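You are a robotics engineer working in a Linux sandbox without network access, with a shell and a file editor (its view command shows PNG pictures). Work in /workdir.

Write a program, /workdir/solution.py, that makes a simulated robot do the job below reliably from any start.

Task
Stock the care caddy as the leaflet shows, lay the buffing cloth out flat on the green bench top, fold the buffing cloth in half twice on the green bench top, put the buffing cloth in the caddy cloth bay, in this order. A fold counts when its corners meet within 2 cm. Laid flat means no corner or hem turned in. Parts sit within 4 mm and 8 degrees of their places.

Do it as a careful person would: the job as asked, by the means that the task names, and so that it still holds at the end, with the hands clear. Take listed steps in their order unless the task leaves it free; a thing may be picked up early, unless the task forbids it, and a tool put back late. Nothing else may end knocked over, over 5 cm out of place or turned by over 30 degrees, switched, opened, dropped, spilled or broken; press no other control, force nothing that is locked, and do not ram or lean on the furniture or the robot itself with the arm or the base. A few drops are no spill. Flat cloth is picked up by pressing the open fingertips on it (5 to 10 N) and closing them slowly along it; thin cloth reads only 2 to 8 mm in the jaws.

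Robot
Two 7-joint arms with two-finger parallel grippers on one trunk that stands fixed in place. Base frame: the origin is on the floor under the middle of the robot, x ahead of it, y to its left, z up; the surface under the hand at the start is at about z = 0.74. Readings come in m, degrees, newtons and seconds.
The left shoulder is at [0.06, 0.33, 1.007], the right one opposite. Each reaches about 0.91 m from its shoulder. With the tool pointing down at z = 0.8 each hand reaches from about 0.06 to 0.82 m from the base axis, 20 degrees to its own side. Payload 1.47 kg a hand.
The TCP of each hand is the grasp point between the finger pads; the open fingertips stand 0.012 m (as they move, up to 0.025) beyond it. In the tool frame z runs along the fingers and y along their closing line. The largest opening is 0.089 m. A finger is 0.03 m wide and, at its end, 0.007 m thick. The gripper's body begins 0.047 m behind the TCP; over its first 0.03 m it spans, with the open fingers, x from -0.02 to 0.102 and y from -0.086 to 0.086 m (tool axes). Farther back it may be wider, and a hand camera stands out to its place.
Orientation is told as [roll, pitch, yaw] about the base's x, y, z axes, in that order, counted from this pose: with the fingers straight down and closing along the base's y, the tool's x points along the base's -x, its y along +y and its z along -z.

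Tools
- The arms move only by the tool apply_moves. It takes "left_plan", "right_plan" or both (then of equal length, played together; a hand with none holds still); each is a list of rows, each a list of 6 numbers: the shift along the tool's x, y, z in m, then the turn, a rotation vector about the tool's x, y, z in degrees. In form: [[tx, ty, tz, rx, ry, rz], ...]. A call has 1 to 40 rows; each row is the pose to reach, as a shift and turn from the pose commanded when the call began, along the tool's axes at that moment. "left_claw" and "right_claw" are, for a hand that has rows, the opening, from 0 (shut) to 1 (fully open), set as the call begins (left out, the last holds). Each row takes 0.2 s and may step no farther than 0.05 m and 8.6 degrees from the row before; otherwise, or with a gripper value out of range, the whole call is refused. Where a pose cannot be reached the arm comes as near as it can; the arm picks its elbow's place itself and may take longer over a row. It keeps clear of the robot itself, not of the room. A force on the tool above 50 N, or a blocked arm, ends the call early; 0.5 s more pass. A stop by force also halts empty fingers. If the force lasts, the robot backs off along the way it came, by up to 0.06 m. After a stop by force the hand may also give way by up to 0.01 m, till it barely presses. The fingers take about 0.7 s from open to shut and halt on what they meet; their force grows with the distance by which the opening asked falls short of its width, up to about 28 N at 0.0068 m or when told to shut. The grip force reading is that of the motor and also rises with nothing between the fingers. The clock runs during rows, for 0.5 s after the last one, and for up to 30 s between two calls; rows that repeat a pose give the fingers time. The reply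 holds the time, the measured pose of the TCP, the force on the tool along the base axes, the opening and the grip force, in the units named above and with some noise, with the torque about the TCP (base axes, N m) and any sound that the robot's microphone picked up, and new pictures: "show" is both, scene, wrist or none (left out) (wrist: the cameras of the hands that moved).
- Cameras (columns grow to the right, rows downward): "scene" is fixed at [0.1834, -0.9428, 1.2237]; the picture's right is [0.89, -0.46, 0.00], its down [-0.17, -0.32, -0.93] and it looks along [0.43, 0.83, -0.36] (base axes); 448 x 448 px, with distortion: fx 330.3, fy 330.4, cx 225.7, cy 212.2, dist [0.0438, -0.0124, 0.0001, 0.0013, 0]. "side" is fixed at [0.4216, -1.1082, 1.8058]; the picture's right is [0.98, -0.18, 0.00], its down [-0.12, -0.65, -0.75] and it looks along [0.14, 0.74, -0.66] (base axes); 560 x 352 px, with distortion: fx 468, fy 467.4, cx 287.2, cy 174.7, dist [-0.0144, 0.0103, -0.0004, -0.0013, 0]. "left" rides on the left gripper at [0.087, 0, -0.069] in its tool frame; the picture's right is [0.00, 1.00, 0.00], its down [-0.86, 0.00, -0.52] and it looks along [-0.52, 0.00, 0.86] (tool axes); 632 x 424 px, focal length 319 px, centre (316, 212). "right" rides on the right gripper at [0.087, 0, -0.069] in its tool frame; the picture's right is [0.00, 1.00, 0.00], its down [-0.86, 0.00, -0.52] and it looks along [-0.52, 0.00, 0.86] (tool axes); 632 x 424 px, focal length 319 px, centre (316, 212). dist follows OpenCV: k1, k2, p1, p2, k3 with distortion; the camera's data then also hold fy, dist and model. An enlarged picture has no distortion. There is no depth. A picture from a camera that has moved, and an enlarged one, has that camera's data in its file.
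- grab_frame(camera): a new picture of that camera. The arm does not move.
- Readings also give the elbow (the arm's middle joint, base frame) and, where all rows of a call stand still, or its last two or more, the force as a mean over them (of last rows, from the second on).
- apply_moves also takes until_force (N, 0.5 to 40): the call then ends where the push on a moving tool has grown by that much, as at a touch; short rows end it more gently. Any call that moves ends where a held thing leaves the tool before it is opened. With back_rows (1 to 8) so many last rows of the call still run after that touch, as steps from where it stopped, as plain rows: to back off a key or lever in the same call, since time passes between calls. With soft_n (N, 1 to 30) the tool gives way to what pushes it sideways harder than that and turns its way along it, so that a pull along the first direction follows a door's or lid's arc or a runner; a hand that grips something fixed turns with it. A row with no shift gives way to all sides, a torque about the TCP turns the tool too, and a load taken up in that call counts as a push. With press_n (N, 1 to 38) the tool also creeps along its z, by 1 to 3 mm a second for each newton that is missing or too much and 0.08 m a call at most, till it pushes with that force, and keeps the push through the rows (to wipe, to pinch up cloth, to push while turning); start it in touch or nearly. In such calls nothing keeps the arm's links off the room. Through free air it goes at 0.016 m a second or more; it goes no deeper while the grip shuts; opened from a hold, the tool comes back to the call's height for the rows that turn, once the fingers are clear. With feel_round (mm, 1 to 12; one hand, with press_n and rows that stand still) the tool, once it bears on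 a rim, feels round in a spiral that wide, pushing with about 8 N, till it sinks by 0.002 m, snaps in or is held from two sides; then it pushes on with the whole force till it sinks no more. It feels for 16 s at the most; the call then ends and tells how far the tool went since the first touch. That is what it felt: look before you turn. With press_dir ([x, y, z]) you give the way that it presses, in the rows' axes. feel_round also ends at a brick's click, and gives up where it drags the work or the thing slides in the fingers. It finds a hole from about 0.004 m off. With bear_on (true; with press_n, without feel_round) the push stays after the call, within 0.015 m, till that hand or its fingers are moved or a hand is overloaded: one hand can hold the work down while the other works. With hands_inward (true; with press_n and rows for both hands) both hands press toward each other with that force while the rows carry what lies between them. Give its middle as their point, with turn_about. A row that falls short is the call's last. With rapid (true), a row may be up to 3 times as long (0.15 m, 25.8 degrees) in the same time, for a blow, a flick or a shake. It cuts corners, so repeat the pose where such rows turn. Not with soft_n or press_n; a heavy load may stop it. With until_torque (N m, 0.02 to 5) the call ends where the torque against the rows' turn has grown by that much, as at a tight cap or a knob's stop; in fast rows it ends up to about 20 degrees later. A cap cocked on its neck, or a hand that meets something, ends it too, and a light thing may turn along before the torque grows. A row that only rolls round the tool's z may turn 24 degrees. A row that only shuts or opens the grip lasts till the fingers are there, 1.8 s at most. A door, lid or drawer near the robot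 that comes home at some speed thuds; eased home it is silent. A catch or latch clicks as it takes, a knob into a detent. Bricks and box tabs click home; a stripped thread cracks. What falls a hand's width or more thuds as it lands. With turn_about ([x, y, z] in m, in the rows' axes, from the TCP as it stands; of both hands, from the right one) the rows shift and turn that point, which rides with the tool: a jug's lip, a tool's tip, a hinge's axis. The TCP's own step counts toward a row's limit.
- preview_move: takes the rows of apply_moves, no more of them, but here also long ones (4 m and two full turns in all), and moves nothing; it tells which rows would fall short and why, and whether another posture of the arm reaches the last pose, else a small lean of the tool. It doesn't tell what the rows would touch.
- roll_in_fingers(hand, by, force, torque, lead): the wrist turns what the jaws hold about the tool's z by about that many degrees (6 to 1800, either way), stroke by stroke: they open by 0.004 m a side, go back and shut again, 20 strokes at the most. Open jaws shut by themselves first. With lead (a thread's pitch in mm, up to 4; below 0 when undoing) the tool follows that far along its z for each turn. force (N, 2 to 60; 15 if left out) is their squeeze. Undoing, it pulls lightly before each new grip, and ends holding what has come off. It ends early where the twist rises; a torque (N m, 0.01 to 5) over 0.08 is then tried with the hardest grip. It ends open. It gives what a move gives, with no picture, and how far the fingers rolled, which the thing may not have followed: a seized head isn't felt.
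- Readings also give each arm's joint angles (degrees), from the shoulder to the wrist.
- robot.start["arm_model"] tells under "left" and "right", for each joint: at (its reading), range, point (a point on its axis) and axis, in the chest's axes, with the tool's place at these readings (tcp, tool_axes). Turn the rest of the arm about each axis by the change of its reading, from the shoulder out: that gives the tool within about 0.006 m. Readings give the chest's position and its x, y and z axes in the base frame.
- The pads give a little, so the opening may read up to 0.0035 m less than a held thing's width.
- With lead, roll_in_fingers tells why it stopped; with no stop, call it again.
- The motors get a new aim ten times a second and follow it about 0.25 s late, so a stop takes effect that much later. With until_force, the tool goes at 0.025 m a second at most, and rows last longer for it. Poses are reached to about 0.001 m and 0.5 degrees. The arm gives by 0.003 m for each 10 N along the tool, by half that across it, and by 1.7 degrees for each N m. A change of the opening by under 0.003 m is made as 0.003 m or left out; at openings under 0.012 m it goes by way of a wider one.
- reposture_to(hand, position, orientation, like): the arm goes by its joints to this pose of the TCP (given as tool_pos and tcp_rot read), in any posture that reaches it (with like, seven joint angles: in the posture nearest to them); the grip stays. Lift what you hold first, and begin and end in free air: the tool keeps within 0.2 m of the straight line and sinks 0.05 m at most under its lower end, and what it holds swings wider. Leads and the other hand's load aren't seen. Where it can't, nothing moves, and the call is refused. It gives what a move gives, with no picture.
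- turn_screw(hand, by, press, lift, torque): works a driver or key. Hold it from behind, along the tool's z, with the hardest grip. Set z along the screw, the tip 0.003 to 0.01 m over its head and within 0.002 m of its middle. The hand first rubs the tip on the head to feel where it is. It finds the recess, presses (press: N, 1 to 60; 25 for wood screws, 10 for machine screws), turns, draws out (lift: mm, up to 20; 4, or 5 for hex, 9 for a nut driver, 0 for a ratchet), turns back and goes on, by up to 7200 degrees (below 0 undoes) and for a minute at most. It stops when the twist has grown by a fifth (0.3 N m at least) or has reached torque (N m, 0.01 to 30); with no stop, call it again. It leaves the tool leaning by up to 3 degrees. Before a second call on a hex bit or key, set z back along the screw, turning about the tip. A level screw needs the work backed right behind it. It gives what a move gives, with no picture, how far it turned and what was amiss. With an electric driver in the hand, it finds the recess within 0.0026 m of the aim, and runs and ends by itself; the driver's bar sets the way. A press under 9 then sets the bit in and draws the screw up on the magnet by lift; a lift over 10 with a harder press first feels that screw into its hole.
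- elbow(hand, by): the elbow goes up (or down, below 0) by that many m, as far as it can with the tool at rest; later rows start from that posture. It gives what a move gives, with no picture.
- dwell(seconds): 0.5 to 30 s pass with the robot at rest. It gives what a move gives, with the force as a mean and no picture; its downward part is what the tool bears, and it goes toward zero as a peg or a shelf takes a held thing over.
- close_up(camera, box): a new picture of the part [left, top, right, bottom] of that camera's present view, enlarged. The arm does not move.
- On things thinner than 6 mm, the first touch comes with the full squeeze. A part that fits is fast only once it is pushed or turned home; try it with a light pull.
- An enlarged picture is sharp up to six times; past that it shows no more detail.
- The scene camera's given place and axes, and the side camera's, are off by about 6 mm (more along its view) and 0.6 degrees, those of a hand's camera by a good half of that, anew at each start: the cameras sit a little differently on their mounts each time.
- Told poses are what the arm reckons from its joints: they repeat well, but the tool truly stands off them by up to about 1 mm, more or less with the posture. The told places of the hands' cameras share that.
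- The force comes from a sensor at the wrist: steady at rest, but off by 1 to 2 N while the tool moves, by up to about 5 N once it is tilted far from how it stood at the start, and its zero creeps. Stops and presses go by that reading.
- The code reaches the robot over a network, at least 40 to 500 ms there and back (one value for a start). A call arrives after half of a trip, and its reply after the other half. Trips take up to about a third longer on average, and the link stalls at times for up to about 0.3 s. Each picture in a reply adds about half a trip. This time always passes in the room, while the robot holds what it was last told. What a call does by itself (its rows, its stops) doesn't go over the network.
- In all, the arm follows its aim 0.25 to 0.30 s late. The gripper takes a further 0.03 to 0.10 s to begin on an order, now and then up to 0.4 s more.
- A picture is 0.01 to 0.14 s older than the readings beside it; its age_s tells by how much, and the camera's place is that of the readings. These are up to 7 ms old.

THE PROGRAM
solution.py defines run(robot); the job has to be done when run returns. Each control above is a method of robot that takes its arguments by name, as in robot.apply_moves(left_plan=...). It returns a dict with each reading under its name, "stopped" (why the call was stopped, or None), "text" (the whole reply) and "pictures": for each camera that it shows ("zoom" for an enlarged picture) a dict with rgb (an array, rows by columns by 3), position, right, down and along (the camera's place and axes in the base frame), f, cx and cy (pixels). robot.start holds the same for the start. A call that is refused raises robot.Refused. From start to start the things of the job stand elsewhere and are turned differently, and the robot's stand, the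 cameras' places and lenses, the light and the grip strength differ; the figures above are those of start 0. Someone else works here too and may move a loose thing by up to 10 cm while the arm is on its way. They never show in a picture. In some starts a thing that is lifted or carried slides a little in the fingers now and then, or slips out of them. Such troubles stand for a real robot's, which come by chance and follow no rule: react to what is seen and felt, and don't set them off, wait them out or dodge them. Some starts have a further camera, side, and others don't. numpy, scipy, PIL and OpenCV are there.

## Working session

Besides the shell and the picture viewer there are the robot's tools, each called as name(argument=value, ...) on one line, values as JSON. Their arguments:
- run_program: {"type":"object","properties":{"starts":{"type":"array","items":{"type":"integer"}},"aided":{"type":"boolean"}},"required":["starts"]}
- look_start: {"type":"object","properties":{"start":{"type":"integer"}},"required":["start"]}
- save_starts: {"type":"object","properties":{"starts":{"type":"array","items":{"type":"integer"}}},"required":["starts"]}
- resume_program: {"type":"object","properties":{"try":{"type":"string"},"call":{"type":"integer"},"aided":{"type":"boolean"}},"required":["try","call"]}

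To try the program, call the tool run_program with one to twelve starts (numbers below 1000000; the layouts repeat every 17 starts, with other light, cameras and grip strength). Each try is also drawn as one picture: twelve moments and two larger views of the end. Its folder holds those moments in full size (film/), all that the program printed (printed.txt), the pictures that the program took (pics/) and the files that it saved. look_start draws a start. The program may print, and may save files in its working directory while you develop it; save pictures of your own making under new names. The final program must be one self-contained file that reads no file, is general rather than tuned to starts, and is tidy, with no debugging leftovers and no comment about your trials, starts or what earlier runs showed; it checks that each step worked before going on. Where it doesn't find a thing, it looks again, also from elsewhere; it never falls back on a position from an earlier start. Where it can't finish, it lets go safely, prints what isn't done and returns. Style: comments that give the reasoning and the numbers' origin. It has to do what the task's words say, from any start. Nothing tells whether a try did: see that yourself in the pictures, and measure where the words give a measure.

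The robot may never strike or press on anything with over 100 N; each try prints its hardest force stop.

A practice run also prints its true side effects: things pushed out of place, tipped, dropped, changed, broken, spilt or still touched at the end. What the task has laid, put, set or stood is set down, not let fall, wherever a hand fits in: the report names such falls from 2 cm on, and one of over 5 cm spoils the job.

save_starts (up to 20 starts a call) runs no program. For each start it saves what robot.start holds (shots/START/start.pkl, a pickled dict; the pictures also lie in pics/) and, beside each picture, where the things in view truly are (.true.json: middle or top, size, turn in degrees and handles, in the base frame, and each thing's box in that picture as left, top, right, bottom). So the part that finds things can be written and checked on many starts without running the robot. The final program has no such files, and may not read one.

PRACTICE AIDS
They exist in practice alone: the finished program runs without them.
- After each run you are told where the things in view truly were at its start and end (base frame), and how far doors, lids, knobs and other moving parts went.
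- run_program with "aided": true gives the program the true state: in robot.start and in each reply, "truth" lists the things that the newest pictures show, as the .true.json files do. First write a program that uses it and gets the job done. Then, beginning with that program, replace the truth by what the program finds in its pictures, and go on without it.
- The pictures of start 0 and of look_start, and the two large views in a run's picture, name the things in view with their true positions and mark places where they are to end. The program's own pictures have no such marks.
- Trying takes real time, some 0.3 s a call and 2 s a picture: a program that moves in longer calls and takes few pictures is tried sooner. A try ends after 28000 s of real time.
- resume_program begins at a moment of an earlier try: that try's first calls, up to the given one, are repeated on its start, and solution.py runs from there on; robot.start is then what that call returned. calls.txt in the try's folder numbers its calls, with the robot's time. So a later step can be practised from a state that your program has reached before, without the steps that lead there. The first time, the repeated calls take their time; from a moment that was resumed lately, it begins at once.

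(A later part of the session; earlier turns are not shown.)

```bash
cd /workdir; ls dev; wc -l dev/*.py; cat mk.sh; cat dev/g_cloth.py
```

```text
a_motion.py
b_view.py
c1.py
c_find.py
d_bench.py
dbg.py
e1.py
e2.py
e3.py
e3h.py
e4.py
e5.py
e_stock.py
f_cloth.py
fake.py
fitik.py
g_cloth.py
kin0.py
ld.py
lib0.py
mkres.py
quiet.py
r1.py
r2.py
res.py
show.py
story.py
t_br.py
t_cad.py
t_cal.py
t_col.py
t_col2.py
t_find.py
t_ih.py
t_item.py
t_item2.py
t_kin.py
t_l.py
t_l2.py
t_l3.py
t_lay.py
t_m.py
t_o.py
t_plan.py
t_prof.py
t_prof2.py
t_rect.py
t_s.py
t_v.py
t_who.py
t_ws.py
x0.py
x1.py
x2.py
   400 dev/a_motion.py
   208 dev/b_view.py
    40 dev/c1.py
   461 dev/c_find.py
   239 dev/d_bench.py
    42 dev/dbg.py
    27 dev/e1.py
    34 dev/e2.py
    10 dev/e3.py
    10 dev/e3h.py
    21 dev/e4.py
    16 dev/e5.py
   319 dev/e_stock.py
   124 dev/f_cloth.py
    35 dev/fake.py
    13 dev/fitik.py
   321 dev/g_cloth.py
    33 dev/kin0.py
    38 dev/ld.py
    61 dev/lib0.py
    14 dev/mkres.py
     4 dev/quiet.py
    18 dev/r1.py
    10 dev/r2.py
     8 dev/res.py
    15 dev/show.py
    21 dev/story.py
     8 dev/t_br.py
    39 dev/t_cad.py
     6 dev/t_cal.py
    25 dev/t_col.py
    26 dev/t_col2.py
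     7 dev/t_find.py
     7 dev/t_ih.py
    19 dev/t_item.py
    16 dev/t_item2.py
    10 dev/t_kin.py
    13 dev/t_l.py
     5 dev/t_l2.py
    18 dev/t_l3.py
    15 dev/t_lay.py
    18 dev/t_m.py
     8 dev/t_o.py
    32 dev/t_plan.py
    11 dev/t_prof.py
    12 dev/t_prof2.py
    11 dev/t_rect.py
     6 dev/t_s.py
    21 dev/t_v.py
     4 dev/t_who.py
     6 dev/t_ws.py
    25 dev/x0.py
    14 dev/x1.py
    21 dev/x2.py
  2945 total
#!/bin/sh
cd /workdir/dev && cat [a-h]_*.py dbg.py "$@" > ../solution.py && python3 -m py_compile ../solution.py && wc -l ../solution.py


# ---------------------------------------------------------------------------
# Handling the cloth
# ---------------------------------------------------------------------------
def fingertips(point, rot):
    """The hand's pose with its nearly shut fingertips at that point."""
    return point - tip_length(0.01) * rot[:, 2] + 0.014 * abs(rot[2, 0]) * UP, rot


class Cloth:
    BITE = 0.03         # the fingers are set down this far apart
    PRESS = 6.0         # N, of the 5 to 10 that the task gives
    LOW = BENCH + 0.005

    def __init__(self, bench):
        self.bench, self.rig = bench, bench.rig
        # The free green top: between the caddy and the wall, from the front edge back.
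        caddy = bench.caddy
        self.right = max(caddy.point((s * Caddy.HALF[0], Caddy.HALF[1]), 0)[1] for s in (1, -1))
        self.front = bench.front if bench.front is not None else caddy.pose[0] - 0.25
        self.near = max(self.front + 0.02, 0.32)
        self.middle = np.array([self.near + SIDE / 2, self.right + 0.03 + SIDE / 2, BENCH])
        self.spot = self.middle + (0.08, 0.05, 0)
        self.holding, self.released = [], []

    # -- seeing -------------------------------------------------------------------
    def viewpoint(self, spot):
        """A pose of the right hand whose camera has the spot 0.45 m below it and 12 degrees above
        its axis, which is the middle of what the fingers leave free."""
        for aside, lean, yaw in sorted(itertools.product((0, 0.08, 0.16, 0.24), (20, 30, 40, 10), (180, 205)),
                                       key=lambda o: np.hypot(o[0], 0.008 * (o[1] - 20))):
            rot = attitude(yaw, lean, yaw + 180)
            eye = at(spot, BENCH + 0.45) + 0.45 * np.tan(np.radians(lean - 19)) * heading(yaw) - (0, aside, 0)
            pose = eye - rot @ CAMERA_AT, rot
            if self.rig.fits("right", [pose]):
                return pose
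        raise Failed("the right hand cannot get its camera over the cloth")

    def outline(self, view, z, in_bay):
        rig, caddy = self.rig, self.bench.caddy
        pos, rot = rig.pose("left")
        cube = np.indices((2, 2, 2)).reshape(3, -1).T * 2 - 1
        bodies = [pos + box_points(box, 0.05) @ rot.T for box in hand_boxes(rig.opening("left"))]
        if not in_bay:
            bodies.append(np.array([caddy.point(c[:2] * Caddy.HALF, BENCH + 0.017 * (1 + c[2])) for c in cube]))
        mask = view.without(bodies, base=self.bench.mask(view))
        pixels = Outline.paint(view, mask)
        return None if pixels is None else Outline(view, pixels, mask, z)

    def look(self, z=BENCH + 0.002, in_bay=False):
        """The cloth's outline, from above and enlarged."""
        bench, rig = self.bench, self.rig
        bench.park("left")
        for spot in (self.spot, self.middle, self.middle + (0.1, 0.15, 0), self.middle + (0, -0.25, 0)):
            for _ in range(2):
                bench.travel("right", self.viewpoint(spot), grip=FULL_OPENING, hold=1)
                view = hand_view(rig, "right")
                outline = self.outline(view, z, in_bay)
                if outline is None:
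                    break
                if outline.whole or np.linalg.norm((outline.middle - spot)[:2]) < 0.06:
                    self.spot = outline.middle
                    rows, columns = np.nonzero(outline.pixels)
                    box = np.clip([columns.min() - 14, rows.min() - 14, columns.max() + 14, rows.max() + 14],
                                  0, view.rgb.shape[1::-1] * 2)
                    view = hand_view(rig, "right", rig.call("close_up", camera="right", box=box.tolist()))
                    return self.outline(view, z, in_bay) or outline
                spot = outline.middle
        raise Failed("the cloth is not to be seen")

    # -- the hands' moves -----------------------------------------------------------
    def reach(self, hand, point, yaw, level=False):
        """The pose with the fingertips at the point, leant as little as the arm's reach allows. Where both
        fingertips have to be `level`, it leans only about the closing line. None if out of reach."""
        rig, outward = self.rig, at(point - self.rig.chain[hand].shoulder, 0)
        toward = bearing(outward) + 180 * (np.linalg.norm(outward) < 0.45)
        if level:
            toward = yaw + 180 * (abs(wrap(toward - yaw)) > 90)
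        for lean in (0, 10, 20, 30, 40)[:3 if level else None]:
            pose = fingertips(point, attitude(yaw, lean, toward))
            q = rig.chain[hand].posture(*pose, rig.SWIVELS[hand][0])
            if q is not None and rig.slack({hand: q}, [hand]) > 0.04:
                return pose
        return None

    def routes(self, hand, points, closing, turned=0.0):
        """Paths on which a hand comes down on the first point, to pinch along the heading `closing`,
        and then goes through the other points, turned by so many degrees. Its camera may face either way."""
        routes = []
        for yaw in sorted((closing + 90, closing - 90), key=lambda y: abs(wrap(y - 205))):
            poses = [self.reach(hand, at(points[0], HOVER - 0.04), yaw)]
            for i, point in enumerate(points):
                if poses[-1] is not None:
                    poses.append(self.reach(hand, point, yaw + turned * min(i / 2, 1), level=i in (0, len(points) - 1)))
            if poses[-1] is not None and self.clear([(pos + 0.004 * UP, rot) for pos, rot in poses]):
                routes.append(poses)
        return routes

    def clear(self, poses):
        return self.bench.clearance(hand_points(0.04, 0.02), poses) > 0.002

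    def plan(self, routes):
        """Of each hand's routes, the first that go together, and the joint angles to begin them with."""
        for order in sorted(itertools.product(*(range(len(r)) for r in routes.values())), key=sum):
            paths = {hand: routes[hand][i] for hand, i in zip(routes, order)}
            joints = self.rig.rehearse(paths)
            if joints is not None:
                return paths, joints
        return None

    def pinch(self, paths, joints, bite=BITE):
        """Go down on the cloth at the paths' second poses and pinch it up. False if a hand got none."""
        bench, rig = self.bench, self.rig
        hands = [hand for hand in HANDS[::-1] if hand in paths]
        for hand in hands:
            bench.travel(hand, paths[hand][0], grip=bite)
        for hand in hands:
            rig.swing_elbow(hand, joints[hand])
        down = {hand: paths[hand][1] for hand in hands}
        rig.play({hand: [(pos + 0.016 * UP, rot)] for hand, (pos, rot) in down.items()}, step=0.03)
        rig.play({hand: [(pos + 0.003 * UP, rot)] for hand, (pos, rot) in down.items()}, step=0.005, until_force=4)
        rig.grip(hands, bite, rows=4, press_n=self.PRESS)
        rig.grip(hands, 0.0, rows=5, press_n=self.PRESS)
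        self.holding = hands
        self.debug("shut", hands)
        return self.held()

    def held(self):
        """Empty jaws read 0; cloth 1 mm or more. If a hand has lost the cloth, the other sets it down too."""
        if all(self.rig.opening(hand) > 0.0006 for hand in self.holding):
            return True
        self.let_go()
        return False

    def carry(self, paths, **options):
        """Move the hands that hold the cloth; False, with the cloth let go, if that fails."""
        if not self.rig.prepare(paths):
            raise Failed("the arms have no clear way with the cloth")
        self.rig.play(paths, **{"step": 0.03, **options})
        self.debug("carried", list(paths))
        return self.held()

    def let_go(self):
        """Lower what is held to the bench, open, and lift the hands off."""
        rig, hands = self.rig, self.holding
        poses = {hand: rig.pose(hand) for hand in hands}
        if max(pos[2] for pos, _ in poses.values()) > BENCH + 0.07:
            poses = {hand: fingertips(at(pos, BENCH + 0.045), rot) for hand, (pos, rot) in poses.items()}
            if rig.prepare({hand: [pose] for hand, pose in poses.items()}):
                rig.play({hand: [pose] for hand, pose in poses.items()}, step=0.03)
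        self.debug("laid", hands)
        rig.grip(hands, 0.04, rows=2)
        self.debug("open", hands)
        self.holding, self.released = [], [self.fingertip(hand) for hand in hands]
        rig.play({hand: [(rig.pose(hand)[0] + 0.06 * UP, rig.pose(hand)[1])] for hand in hands}, step=0.02)

    def fingertip(self, hand):
        pos, rot = self.rig.pose(hand)
        return pos + tip_length(0.01) * rot[:, 2]

    # -- laying it out flat ----------------------------------------------------------
    def pairs(self, outline):
        """Pairs of tips, one for the left hand and one for the right, the most promising first. Best are two
        own corners a side apart. Else two far apart do: hung between them, the cloth opens and shows more corners."""
        rated, openness = [], min(outline.area / SIDE ** 2, 0.95)
        for a, b in itertools.permutations(outline.tips(), 2):
            way, length = unit(b.point - a.point), np.linalg.norm(b.point - a.point)
            if way[1] > 0.15 or length < 0.16:
                continue
            angles = np.degrees(np.arccos(np.clip([a.inward @ way, -b.inward @ way], -1, 1)))
            angles *= np.sign(cross2(way, np.array([a.inward, b.inward]))) * np.sign(cross2(way, outline.centre - a.point))
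            hem = np.exp(-(max(abs(length - SIDE + 0.012) - 0.015, 0) / 0.03) ** 2 - (((angles - 45) / 40) ** 2).sum())
            rating = (0.1 + a.merit) * (0.1 + b.merit) * (hem + 0.2 * (1 - openness) * min(length / SIDE, 1) ** 3)
            # Lifting it again by the same two points would leave it as it is.
            again = [min((np.linalg.norm(t.point - p) for p in self.released), default=1) < 0.05 for t in (a, b)]
            rated.append((rating * (1 - 0.8 * all(again)) * (1 - 0.3 * way[1]), a, b))
        return [(a, b) for _, a, b in sorted(rated, key=lambda r: -r[0])]

    def lay_points(self, left, right, body):
        """Where the fingertips go that pinch at these points: side by side they lift the cloth, whose `body` is
        at that point, till it hangs free, and trail it forward or back into its place, the same way up as it was."""
        way = -np.sign(cross2(right - left, body - left)) or 1.0
        end = np.array([self.middle[0] + way * (SIDE / 2 - 0.012), self.right + 0.052, self.LOW])
        start = np.array([np.clip(end[0] - way * (SIDE + 0.02), 0.29, 0.76), end[1], BENCH + SIDE + 0.005])
        stages = [start, at(end - (way * 0.05, 0, 0), BENCH + 0.025), end]
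        span = np.array([0, max(np.linalg.norm(right - left) - 0.005, 0), 0])
        shift = start + span / 2 - (left + right) / 2
        return {hand: [point, at(point + 0.25 * shift, BENCH + 0.12)] + [stage + side * span for stage in stages]
                for hand, point, side in (("left", left, 1), ("right", right, 0))}

    def lay_out(self, outline):
        """Take the cloth in both hands, draw it taut and lay it down. False if no pair of tips is in reach."""
        # On a heap the tips stand in the air and dodge the fingers, so these take a bigger bite.
        bite = self.BITE if outline.area > 0.35 * SIDE ** 2 else 0.04
        for a, b in self.pairs(outline)[:12]:
            line = bearing(b.point - a.point)
            # Jaws that close along the hem leave no pleat in it; if need be they turn toward the tip's middle line.
            for shares in self.variant("shares", ((0, 0), (0, 1), (1, 1), (0, 2))):
                closings = [line + share * np.clip(wrap(bearing(t.inward) - line, 180), -45, 45)
                            for t, share in zip((a, b), shares)]
                left, right = (outline.bite(t.point, c, bite) for t, c in zip((a, b), closings))
                if left is None or right is None:
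                    continue
                points = self.lay_points(at(left, BENCH), at(right, BENCH), outline.centre)
                turned = wrap(-90 - line)
                plan = self.plan({hand: self.routes(hand, points[hand], closing, turned)
                                  for hand, closing in zip(HANDS, closings)})
                if plan is not None:
                    self.debug("chose", [], a.point, b.point, (a.merit, b.merit), shares)
                    if self.pinch(*plan, bite) and self.carry({h: path[2:4] for h, path in plan[0].items()}):
                        self.stretch_and_lay({h: path[3:] for h, path in plan[0].items()})
                    return True
        return False

    def stretch_and_lay(self, paths):
        """The left hand draws the hanging cloth taut, as far as the wall lets it; then both follow their paths down."""
        rig, (pos, rot) = self.rig, paths["left"][0]

        def widened(by):
            return {"left": [(p + (0, by, 0), r) for p, r in paths["left"]], "right": paths["right"]}

        most = min(1.3 * SIDE - (pos[1] - paths["right"][0][0][1]), 0.2)
        most = next((by for by in np.arange(most, 0, -0.02) if rig.rehearse(widened(by))), 0.0)
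        if most and rig.prepare({"left": widened(most)["left"][:1]}):
            rig.go("left", pos + (0, most, 0), rot, step=0.005, until_force=2.5)
        self.debug("stretched", HANDS)
        # Eased by 4 mm, the hem lands straight but not under strain.
        if self.held() and self.carry(widened(rig.pose("left")[0][1] - pos[1] - 0.004)):
            self.let_go()
        self.spot = self.middle

    def trail(self, outline):
        """With one hand, lift the cloth by a tip and trail it across its place, so that both hands can get at it."""
        ends = [self.middle + (-0.03, side * 0.15, 0) for side in (-1, 1)]
        for hand, (start, end) in zip(HANDS, (ends, ends[::-1])):
            self.bench.park(OTHER[hand])
            for tip in sorted(outline.tips(), key=lambda t: -np.linalg.norm(t.point - outline.centre) - 0.05 * t.merit):
                for closing in bearing(tip.inward) + np.array([0, 45, -45, 90]):
                    point = outline.bite(tip.point, closing, 0.04)
                    if point is None:
                        continue
                    point[2] = self.bench.caddy.height(point)
                    points = [point, at(point, BENCH + 0.2), at(start, BENCH + 0.3), at(end, self.LOW)]
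                    plan = self.plan({hand: self.routes(hand, points, closing, wrap(90 - closing, 180))})
                    if plan is not None:
                        self.debug("trail", [], point)
                        if self.pinch(*plan, 0.04) and self.carry({hand: plan[0][hand][2:]}):
                            self.let_go()
                        self.spot = self.middle
                        return
        raise Failed("no hand can get at the cloth")

    def flat_corners(self, outline):
        corners, stray = outline.quadrangle()
        sides = np.linalg.norm(corners - np.roll(corners, 1, 0), axis=1)
        self.debug("sides", [], sides, stray, outline.area ** 0.5)
        if outline.whole and stray < 0.008 and sides.min() > 0.96 * sides.max() and sides.min() > 0.9 * SIDE:
            return corners
        return None

    def lay_flat(self):
        """Gives the cloth's outline once it lies flat."""
        for _ in range(self.variant("rounds", 14)):
            outline = self.look()
            if self.flat_corners(outline) is not None:
                return outline
            if not self.lay_out(outline):
                self.trail(outline)
        raise Failed("the cloth does not lie flat")

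    # -- folding ----------------------------------------------------------------------
    def fold_points(self, start, end, rise=0.4):
        length = np.linalg.norm(end - start)
        return [at(start, BENCH)] + [at(start + s * (end - start), BENCH + h * rise * length)
                                     for s, h in ((0.3, 0.8), (0.5, 1.0), (0.75, 0.75))] + [at(end, BENCH + 0.010)]

    def first_fold(self, outline):
        corners = outline.quadrangle()[0]
        order = np.argsort(corners[:, 0])
        near, far = (sorted(corners[i], key=lambda c: -c[1]) for i in (order[:2], order[2:]))
        routes = {}
        for i, hand in enumerate(HANDS):
            way = unit(far[i] - near[i])
            skew = self.variant("fold", 0) * (-1, 1)[i]
            start = outline.bite(near[i], bearing(way) + skew, self.BITE)
            end = far[i] + (start - near[i]) - 2 * way * ((start - near[i]) @ way)
            routes[hand] = self.routes(hand, self.fold_points(start, end), bearing(way) + skew, 2 * skew * (abs(skew) == 45))
        plan = self.plan(routes)
        if plan is None:
            raise Failed("the hands cannot get at the cloth's corners")
        if self.pinch(*plan) and self.carry({h: p[2:] for h, p in plan[0].items()}, step=0.02):
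            self.let_go()

    def second_fold(self, outline):
        self.bench.park("right")
        corners = outline.quadrangle()[0]
        order = np.argsort(corners[:, 1])
        right, left = corners[order[:2]].mean(0), corners[order[2:]].mean(0)
        way = unit(right - left)
        points = self.fold_points(left + 0.022 * way, right - 0.022 * way)
        points[-1][2] += 0.005
        plan = self.plan({"left": self.routes("left", points, bearing(way))})
        if plan is None:
            raise Failed("the hand cannot get at the cloth's end")
        if self.pinch(*plan) and self.carry({"left": plan[0]["left"][2:]}, step=0.02):
            self.let_go()

    def put_away(self, outline):
        caddy, corners = self.bench.caddy, outline.quadrangle()[0]
        middle, bay = at(corners.mean(0), BENCH), caddy.point(Caddy.BAY, Caddy.BAY_FLOOR + 0.012)
        side = bearing(corners[1] - corners[0] + corners[2] - corners[3])
        closing = wrap(side, 90) + self.variant("bay", 90)
        points = [middle, at(middle, BENCH + 0.14), at(bay, BENCH + 0.14), bay]
        plan = self.plan({"right": self.routes("right", points, closing, wrap(np.degrees(caddy.pose[2]) - side, 90))})
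        if plan is None:
            raise Failed("the hand cannot get at the folded cloth")
        path = plan[0]["right"]
        if self.pinch(*plan, bite=0.045) and self.carry({"right": path[2:4]}, step=0.02) and self.carry({"right": path[4:]}, step=0.015):
            self.let_go()
        self.spot = bay
```

```bash
cd /workdir; cat dev/a_motion.py
```

```text
import itertools

import cv2
import numpy as np
from scipy import ndimage, optimize
from scipy.spatial.distance import cdist
from scipy.spatial.transform import Rotation

HANDS = ("left", "right")
OTHER = {"left": "right", "right": "left"}
UP = np.array([0.0, 0.0, 1.0])
BENCH = 0.74                                # height of the bench top, as given

# ---------------------------------------------------------------------------
# The hand, from the robot's description
# ---------------------------------------------------------------------------
FINGERS_DOWN = np.diag([-1.0, 1.0, -1.0])   # tool axes at roll = pitch = yaw = 0
FULL_OPENING = 0.089
CAMERA_AT = np.array([0.087, 0.0, -0.069])  # in the tool's frame


class Failed(Exception):
    """A step could not be done; the text says which."""


def tip_length(opening):
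    """How far the fingertips stand beyond the TCP. They swing on links, from
    0.012 m when open to 0.025 m (the values between: touched on the bench)."""
    return float(np.interp(opening, [0.0, 0.022, 0.044, 0.067, 0.089],
                           [0.0242, 0.025, 0.0237, 0.0195, 0.012]))


def hand_boxes(opening):
    """The hand as boxes (two corners each, tool frame), measured in pictures
    of one hand taken by the other. The first ten are the fingers and their links."""
    tip, pad = tip_length(opening), opening / 2
    finger = [(0.0, 0.008, 0.008), (0.008, 0.040, 0.014), (0.040, 0.052, 0.024),
              (0.052, 0.064, 0.033), (0.064, 0.095, 0.044)]     # from and to (behind the tip), thickness
    boxes = [[(-0.016, side * pad, tip - end), (0.016, side * (pad + thick), tip - start)]
             for side in (1, -1) for start, end, thick in finger]
    boxes += [[(-0.024, -0.053, -0.100), (0.030, 0.053, -0.047)],     # body
              [(-0.038, -0.053, -0.190), (0.038, 0.053, -0.100)],
              [(-0.058, -0.016, -0.122), (-0.030, 0.016, -0.080)],    # box on its back
              [(0.030, -0.006, -0.130), (0.075, 0.006, -0.090)],      # the camera and its stalk
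              [(0.073, -0.016, -0.100), (0.112, 0.016, -0.063)]]
    return np.array(boxes)


def box_points(box, spacing):
    """Points on a box's faces, corners included, at most `spacing` apart."""
    counts = np.ceil(np.abs(box[1] - box[0]) / spacing).astype(int) + 1
    index = np.indices(counts).reshape(3, -1).T
    index = index[((index == 0) | (index == counts - 1)).any(1)]
    return box[0] + index / (counts - 1) * (box[1] - box[0])


def hand_points(opening, spacing=0.011):
    return np.vstack([box_points(box, spacing) for box in hand_boxes(opening)])


class Block:
    """An obstacle: a box whose upright edges are rounded by `radius`, so also a cylinder."""

    def __init__(self, centre, axes, half, radius=0.0):
        self.centre, self.axes, self.half, self.radius = centre, axes, np.array(half), radius

    def points(self):
        return self.centre + box_points(np.array([-self.half, self.half]), 0.05) @ self.axes.T

    def distance(self, points):
        beyond = np.maximum(np.abs((points - self.centre) @ self.axes) - self.half, 0)
        sideways = np.maximum(np.hypot(beyond[..., 0], beyond[..., 1]) - self.radius, 0)
        return np.hypot(sideways, beyond[..., 2])


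def turn(axis, angle):
    """Rotation matrix about a unit axis, angle in radians (Rodrigues)."""
    x, y, z = axis
    cross = np.array([[0, -z, y], [z, 0, -x], [-y, x, 0]])
    return np.eye(3) + np.sin(angle) * cross + (1 - np.cos(angle)) * cross @ cross


def rotvec(matrix):
    return Rotation.from_matrix(matrix).as_rotvec()


def heading(degrees):
    """Level unit vector at that angle from the base's x."""
    return np.array([np.cos(np.radians(degrees)), np.sin(np.radians(degrees)), 0.0])


def bearing(vector):
    return float(np.degrees(np.arctan2(vector[1], vector[0])))


def wrap(degrees, period=360.0):
    return (degrees + period / 2) % period - period / 2


def unit(vector):
    return np.asarray(vector, float) / max(np.linalg.norm(vector), 1e-9)


def at(xy, z):
    return np.array([xy[0], xy[1], z], float)


def attitude(yaw, lean=0.0, toward=0.0):
    """Tool axes: fingers down, turned by yaw, then leant so that the tips
    swing by `lean` degrees toward the heading `toward`."""
    return (turn(np.cross(heading(toward), UP), np.radians(lean))
            @ turn(UP, np.radians(yaw)) @ FINGERS_DOWN)


# ---------------------------------------------------------------------------
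# Kinematics. The robot does not keep its arms off the room, so every path is
# first played through on this model.
# ---------------------------------------------------------------------------
class Chain:
    """One arm, built from robot.start["arm_model"]."""

    HAND = hand_points(0.06, spacing=0.035)

    def __init__(self, model, chest):
        self.zero = np.radians(model["at"])
        self.limits = np.radians(model["range"])
        self.points = np.array(model["point"]) + chest
        self.axes = np.array([unit(a) for a in model["axis"]])
        self.tcp = np.array(model["tcp"]) + chest
        self.tool = np.array(model["tool_axes"]).T
        self.shoulder = self.points[0]

    def forward(self, q):
        """TCP, tool axes, and each joint's point and axis at the angles q."""
        rot, shift = np.eye(3), np.zeros(3)
        points, axes = np.empty((7, 3)), np.empty((7, 3))
        for i in range(7):
            points[i] = rot @ self.points[i] + shift
            axes[i] = rot @ self.axes[i]
            rot = rot @ turn(self.axes[i], q[i] - self.zero[i])
            shift = points[i] - rot @ self.points[i]
        return rot @ self.tcp + shift, rot @ self.tool, points, axes

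    @staticmethod
    def swivel(points):
        """Angle of the elbow about the line shoulder-wrist; 0 is on top, and
        it grows toward the robot's left."""
        line = unit(points[4] - points[0])
        left = unit(np.cross(UP, line))
        elbow = points[3] - points[0]
        return np.arctan2(elbow @ left, elbow @ np.cross(line, left))

    def solve(self, q, pos, rot, swivel=None, rounds=8):
        """Joint angles for a pose by least-norm steps from q, which is how
        the robot itself picks its elbow. None if the pose is not reached."""
        q = np.array(q, float)
        for _ in range(rounds):
            p, r, points, axes = self.forward(q)
            error = np.r_[pos - p, rotvec(rot @ r.T)]
            jac = np.vstack([np.cross(axes, p - points).T, axes.T])
            if swivel is not None:
                now = self.swivel(points)
                slope = [(self.swivel(self.forward(q + 1e-4 * e)[2]) - now) / 1e-4
                         for e in np.eye(7)]
                jac = np.vstack([jac, 0.2 * np.array(slope)])
                error = np.r_[error, 0.2 * (swivel - now)]
            if np.abs(error).max() < 3e-4:
                return q
            step = jac.T @ np.linalg.solve(jac @ jac.T + 1e-5 * np.eye(len(error)), error)
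            q += step * min(1.0, 0.4 / np.abs(step).max())
        return None

    def posture(self, pos, rot, swivel):
        """Joint angles with the elbow above, swung by `swivel` (radians)."""
        azimuth = np.radians(bearing(pos - self.shoulder))
        sense = self.axes[0][2]        # the left arm counts its odd joints the other way
        side = np.sign(swivel)
        seed = np.array([sense * (azimuth + 1.3 * side), 0.5 * abs(side),
                         -sense * 1.3 * side, 1.9, 0.0, 1.2, 0.0])
        r = self.forward(seed)[1]
        seed[6] = sense * np.arctan2(rot[:, 0] @ r[:, 1], rot[:, 0] @ r[:, 0])
        q = self.solve(seed, pos, rot, swivel, rounds=40)
        if q is None:
            return None
        q[0::2] = wrap(q[0::2], 2 * np.pi)
        return q

    def spheres(self, q):
        """Centres and radii of spheres round the links and on the hand. The
        housings at the elbow stand 0.115 m out to one side, those at the wrist 0.08 m."""
        p, r, points, axes = self.forward(q)
        elbow, wrist = points[3], points[4]
        housing = elbow + 0.07 * axes[3]
        arm = [elbow, housing, points[2], 0.6 * housing + 0.4 * wrist, 0.3 * elbow + 0.7 * wrist,
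               wrist + 0.035 * axes[5], wrist - 0.035 * axes[5], points[6]]
        return (np.vstack([arm, p - 0.21 * r[:, 2], p + self.HAND @ r.T]),
                np.r_[np.full(9, 0.048), np.zeros(len(self.HAND))])


def between(start, goal, share, spin):
    """The pose part of the way from start to goal. `spin` adds whole turns
    about the fingers' axis, to go round the way that joint 7 has room for."""
    (p0, r0), (p1, r1) = start, goal
    axis = np.cross(r0[:, 2], r1[:, 2])
    swing = np.arctan2(np.linalg.norm(axis), r0[:, 2] @ r1[:, 2])
    axis = unit(axis)
    rest = (turn(axis, swing) @ r0).T @ r1
    twist = np.arctan2(rest[1, 0], rest[0, 0]) + 2 * np.pi * spin
    return (p0 + share * (p1 - p0), turn(axis, share * swing) @ r0 @ turn(UP, share * twist),
            np.degrees(np.hypot(swing, twist)))


class Rig:
    """The robot, moved by poses in the base frame."""

    # Swivels of the elbows to choose from, the usual one first. The left elbow leans inward, away
    # from the wall, and so far that the upper arm does not pass the upright, where it could flip.
    SWIVELS = {"left": np.radians([-30, -45, -60, -15, -75, 15]), "right": np.radians([0, -25, -50, 20])}
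    # Room kept to the joints' ends (degrees): near them the robot swings its elbow.
    MARGIN = np.radians([[12, 12, 12, 22, 12, 12, 35], [12, 12, 12, 10, 12, 12, 35]])

    def __init__(self, robot):
        self.robot = robot
        self.now = robot.start
        chest = np.array(robot.start["chest position"])
        self.chain = {h: Chain(robot.start["arm_model"][h], chest) for h in HANDS}
        self.mount = {h: np.zeros(6) for h in HANDS}   # the cameras' errors, once measured
        self.light = {}                                # the green top's colour in each
        self.wall_y = None
        self.obstacles = []      # Blocks that the whole arm keeps off

    def call(self, name, **args):
        reply = getattr(self.robot, name)(**args)
        if "left_tool_pos" in reply:
            self.now = reply
        return reply

    def pose(self, hand):
        rot = Rotation.from_euler("xyz", self.now[hand + "_tcp_rot"], degrees=True)
        return np.array(self.now[hand + "_tool_pos"]), rot.as_matrix() @ FINGERS_DOWN

    def joints(self):
        return {h: np.radians(self.now[h + "_joint angles"]) for h in HANDS}

    def opening(self, hand):
        return self.now[hand + "_gripper_width"]

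    # -- planning -------------------------------------------------------------
    def room(self, joints, hands):
        """The least distance of these arms from the wall, the obstacles and the other arm. The
        robot itself halts where a link comes within 0.03 m of the other arm, so that much is taken off."""
        spheres = {h: self.chain[h].spheres(joints[h]) for h in HANDS}
        (left, left_radii), (right, right_radii) = spheres.values()
        link = (left_radii[:, None] + right_radii) > 0
        least = (cdist(left, right) - left_radii[:, None] - right_radii - np.where(link, 0.035, 0.012)).min()
        for centres, radii in (spheres[h] for h in hands):
            if self.wall_y is not None:
                least = min(least, (self.wall_y - centres[:, 1] - radii).min())
            for block in self.obstacles:
                least = min(least, (block.distance(centres) - radii).min())
        return least

    def slack(self, joints, hands):
        """The least room that any joint has beyond its margin (radians)."""
        return min((np.array([joints[h] - self.chain[h].limits[:, 0], self.chain[h].limits[:, 1] - joints[h]])
                    - self.MARGIN).min() for h in hands)

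    def follow(self, joints, rows, lenient=False):
        """Joint angles after the hands' rows, or None if an arm falls short or comes
        too near a joint's end or an obstacle (unless it is leaving). What was planned
        is done leniently, as an elbow is never quite where the plan had it."""
        slack = min(self.slack(joints, rows) - 0.03, 0) - 0.12 * lenient
        room = min(self.room(joints, rows) - 0.004, 0.008) - 0.004 * lenient
        joints = dict(joints)
        for poses in zip(*rows.values()):
            for hand, pose in zip(rows, poses):
                joints[hand] = self.chain[hand].solve(joints[hand], *pose)
                if joints[hand] is None:
                    return None
            if self.slack(joints, rows) < slack or self.room(joints, rows) < room:
                return None
        return joints

    def way(self, paths, joints=None, lenient=False):
        """The whole turns about the fingers (see `between`) with which the hands get along
        their paths, and the joint angles then; None for both if they can't."""
        joints = joints or self.joints()
        starts = {h: self.chain[h].forward(joints[h])[:2] for h in paths}
        for turns in itertools.product((0, 1, -1), repeat=len(paths)):
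            spins = dict(zip(paths, turns))
            end = self.follow(joints, self.rows(starts, paths, 0.05, 12.0, spins), lenient)
            if end is not None:
                return spins, end
        return None, None

    def postures(self, poses, choices=None):
        """One after another, the joint angles that put these hands at their poses in free room."""
        found = {h: {} for h in poses}
        orders = itertools.product(*(range(len(self.SWIVELS[h][:choices])) for h in poses))
        for order in sorted(orders, key=sum):
            joints = self.joints()
            for hand, i in zip(poses, order):
                if i not in found[hand]:
                    found[hand][i] = self.chain[hand].posture(*poses[hand], self.SWIVELS[hand][i])
                joints[hand] = found[hand][i]
                if found[hand].get(0) is None:      # out of reach, whatever the elbow does
                    return
            if all(q is not None for q in joints.values()):
                if self.slack(joints, poses) >= 0 and self.room(joints, poses) >= 0.012:
                    yield joints

    def rehearse(self, paths, choices=None):
        """Joint angles at the paths' first poses from which the hands get through the rest, or None."""
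        starts = {h: path[0] for h, path in paths.items()}
        rows = self.rows(starts, {h: path[1:] for h, path in paths.items()}, 0.06, 15.0)
        return next((joints for joints in self.postures(starts, choices)
                     if self.follow(joints, rows) is not None), None)

    def fits(self, hand, poses):
        """Whether the hand, in its usual posture, can go through these poses."""
        return self.rehearse({hand: poses}, choices=1) is not None

    @staticmethod
    def rows(starts, paths, step, degrees, spins=None):
        """The hands' paths, cut alike into rows of at most step and degrees."""
        here = dict(starts)
        rows = {h: [] for h in paths}
        for i in range(len(next(iter(paths.values())))):
            spin = {h: spins[h] if spins and i == 0 else 0 for h in paths}
            count = max(max(np.linalg.norm(paths[h][i][0] - here[h][0]) / step,
                            between(here[h], paths[h][i], 0, spin[h])[2] / degrees) for h in paths)
            count = max(1, int(np.ceil(count)))
            for h in paths:
                rows[h] += [between(here[h], paths[h][i], k / count, spin[h])[:2]
                            for k in range(1, count + 1)]
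                here[h] = paths[h][i]
        return rows

    # -- moving ---------------------------------------------------------------
    def play(self, paths, step=0.04, degrees=8.0, hold=0, grip=None, **options):
        """Move the hands together through their lists of (position, axes)."""
        spins = self.way(paths)[0] or self.way(paths, lenient=True)[0]
        if spins is None:
            raise Failed(f"there is no clear way for the {' and '.join(paths)} arm")
        starts = {h: self.pose(h) for h in paths}
        rows = {h: r + r[-1:] * hold for h, r in self.rows(starts, paths, step, degrees, spins).items()}
        for first in range(0, len(next(iter(rows.values()))), 40):
            for h in paths:
                pos, rot = starts[h]
                part = rows[h][first:first + 40]
                options[h + "_plan"] = [np.r_[(p - pos) @ rot, np.degrees(rotvec(rot.T @ r))].tolist()
                                        for p, r in part]
                if grip is not None:
                    options[h + "_claw"] = float(np.clip(grip / FULL_OPENING, 0, 1))
                starts[h] = part[-1]
            reply = self.call("apply_moves", **options)
            if reply["stopped"]:
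                break
        return reply

    def go(self, hand, pos, rot=None, **options):
        rot = self.pose(hand)[1] if rot is None else rot
        return self.play({hand: [(np.asarray(pos, float), rot)]}, **options)

    def grip(self, hands, opening, rows=1, **options):
        """Set the opening (m) with the arms at rest."""
        for h in [hands] if isinstance(hands, str) else hands:
            options[h + "_plan"] = [[0.0] * 6] * rows
            options[h + "_claw"] = float(np.clip(opening / FULL_OPENING, 0, 1))
        return self.call("apply_moves", **options)

    def swing_elbow(self, hand, goal=None, tolerance=8.0):
        """Bring the elbow to where it is at the joint angles `goal`, or to its usual place. The robot
        goes there by its joints; in steps of 25 degrees that leaves the tool where it is."""
        chain, (pos, rot), joints = self.chain[hand], self.pose(hand), self.joints()
        now = chain.swivel(chain.forward(joints[hand])[2])
        swivel = self.SWIVELS[hand][0] if goal is None else chain.swivel(chain.forward(goal)[2])
        last = chain.posture(pos, rot, swivel)
        if last is None or np.abs(last - joints[hand]).max() < np.radians(tolerance):
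            return
        if self.slack({**joints, hand: last}, [hand]) < -0.2 or self.room({**joints, hand: last}, [hand]) < 0:
            return
        count = int(np.ceil(abs(swivel - now) / np.radians(25) + 1e-6))
        for value in np.linspace(now, swivel, count + 1)[1:]:
            q = chain.posture(pos, rot, value)
            try:
                if q is not None:
                    self.call("reposture_to", hand=hand, position=pos.tolist(),
                              orientation=list(self.now[hand + "_tcp_rot"]), like=np.degrees(q).tolist())
            except self.robot.Refused:
                return

    def prepare(self, paths):
        """Swing the elbows, if need be, so that the hands get along these paths. False if they can't."""
        if self.way(paths)[0] is not None:
            return True
        joints = self.rehearse({h: [self.pose(h)] + path for h, path in paths.items()})
        for hand in paths if joints else ():
            self.swing_elbow(hand, joints[hand], 2.0)
        return self.way(paths, lenient=True)[0] is not None
```

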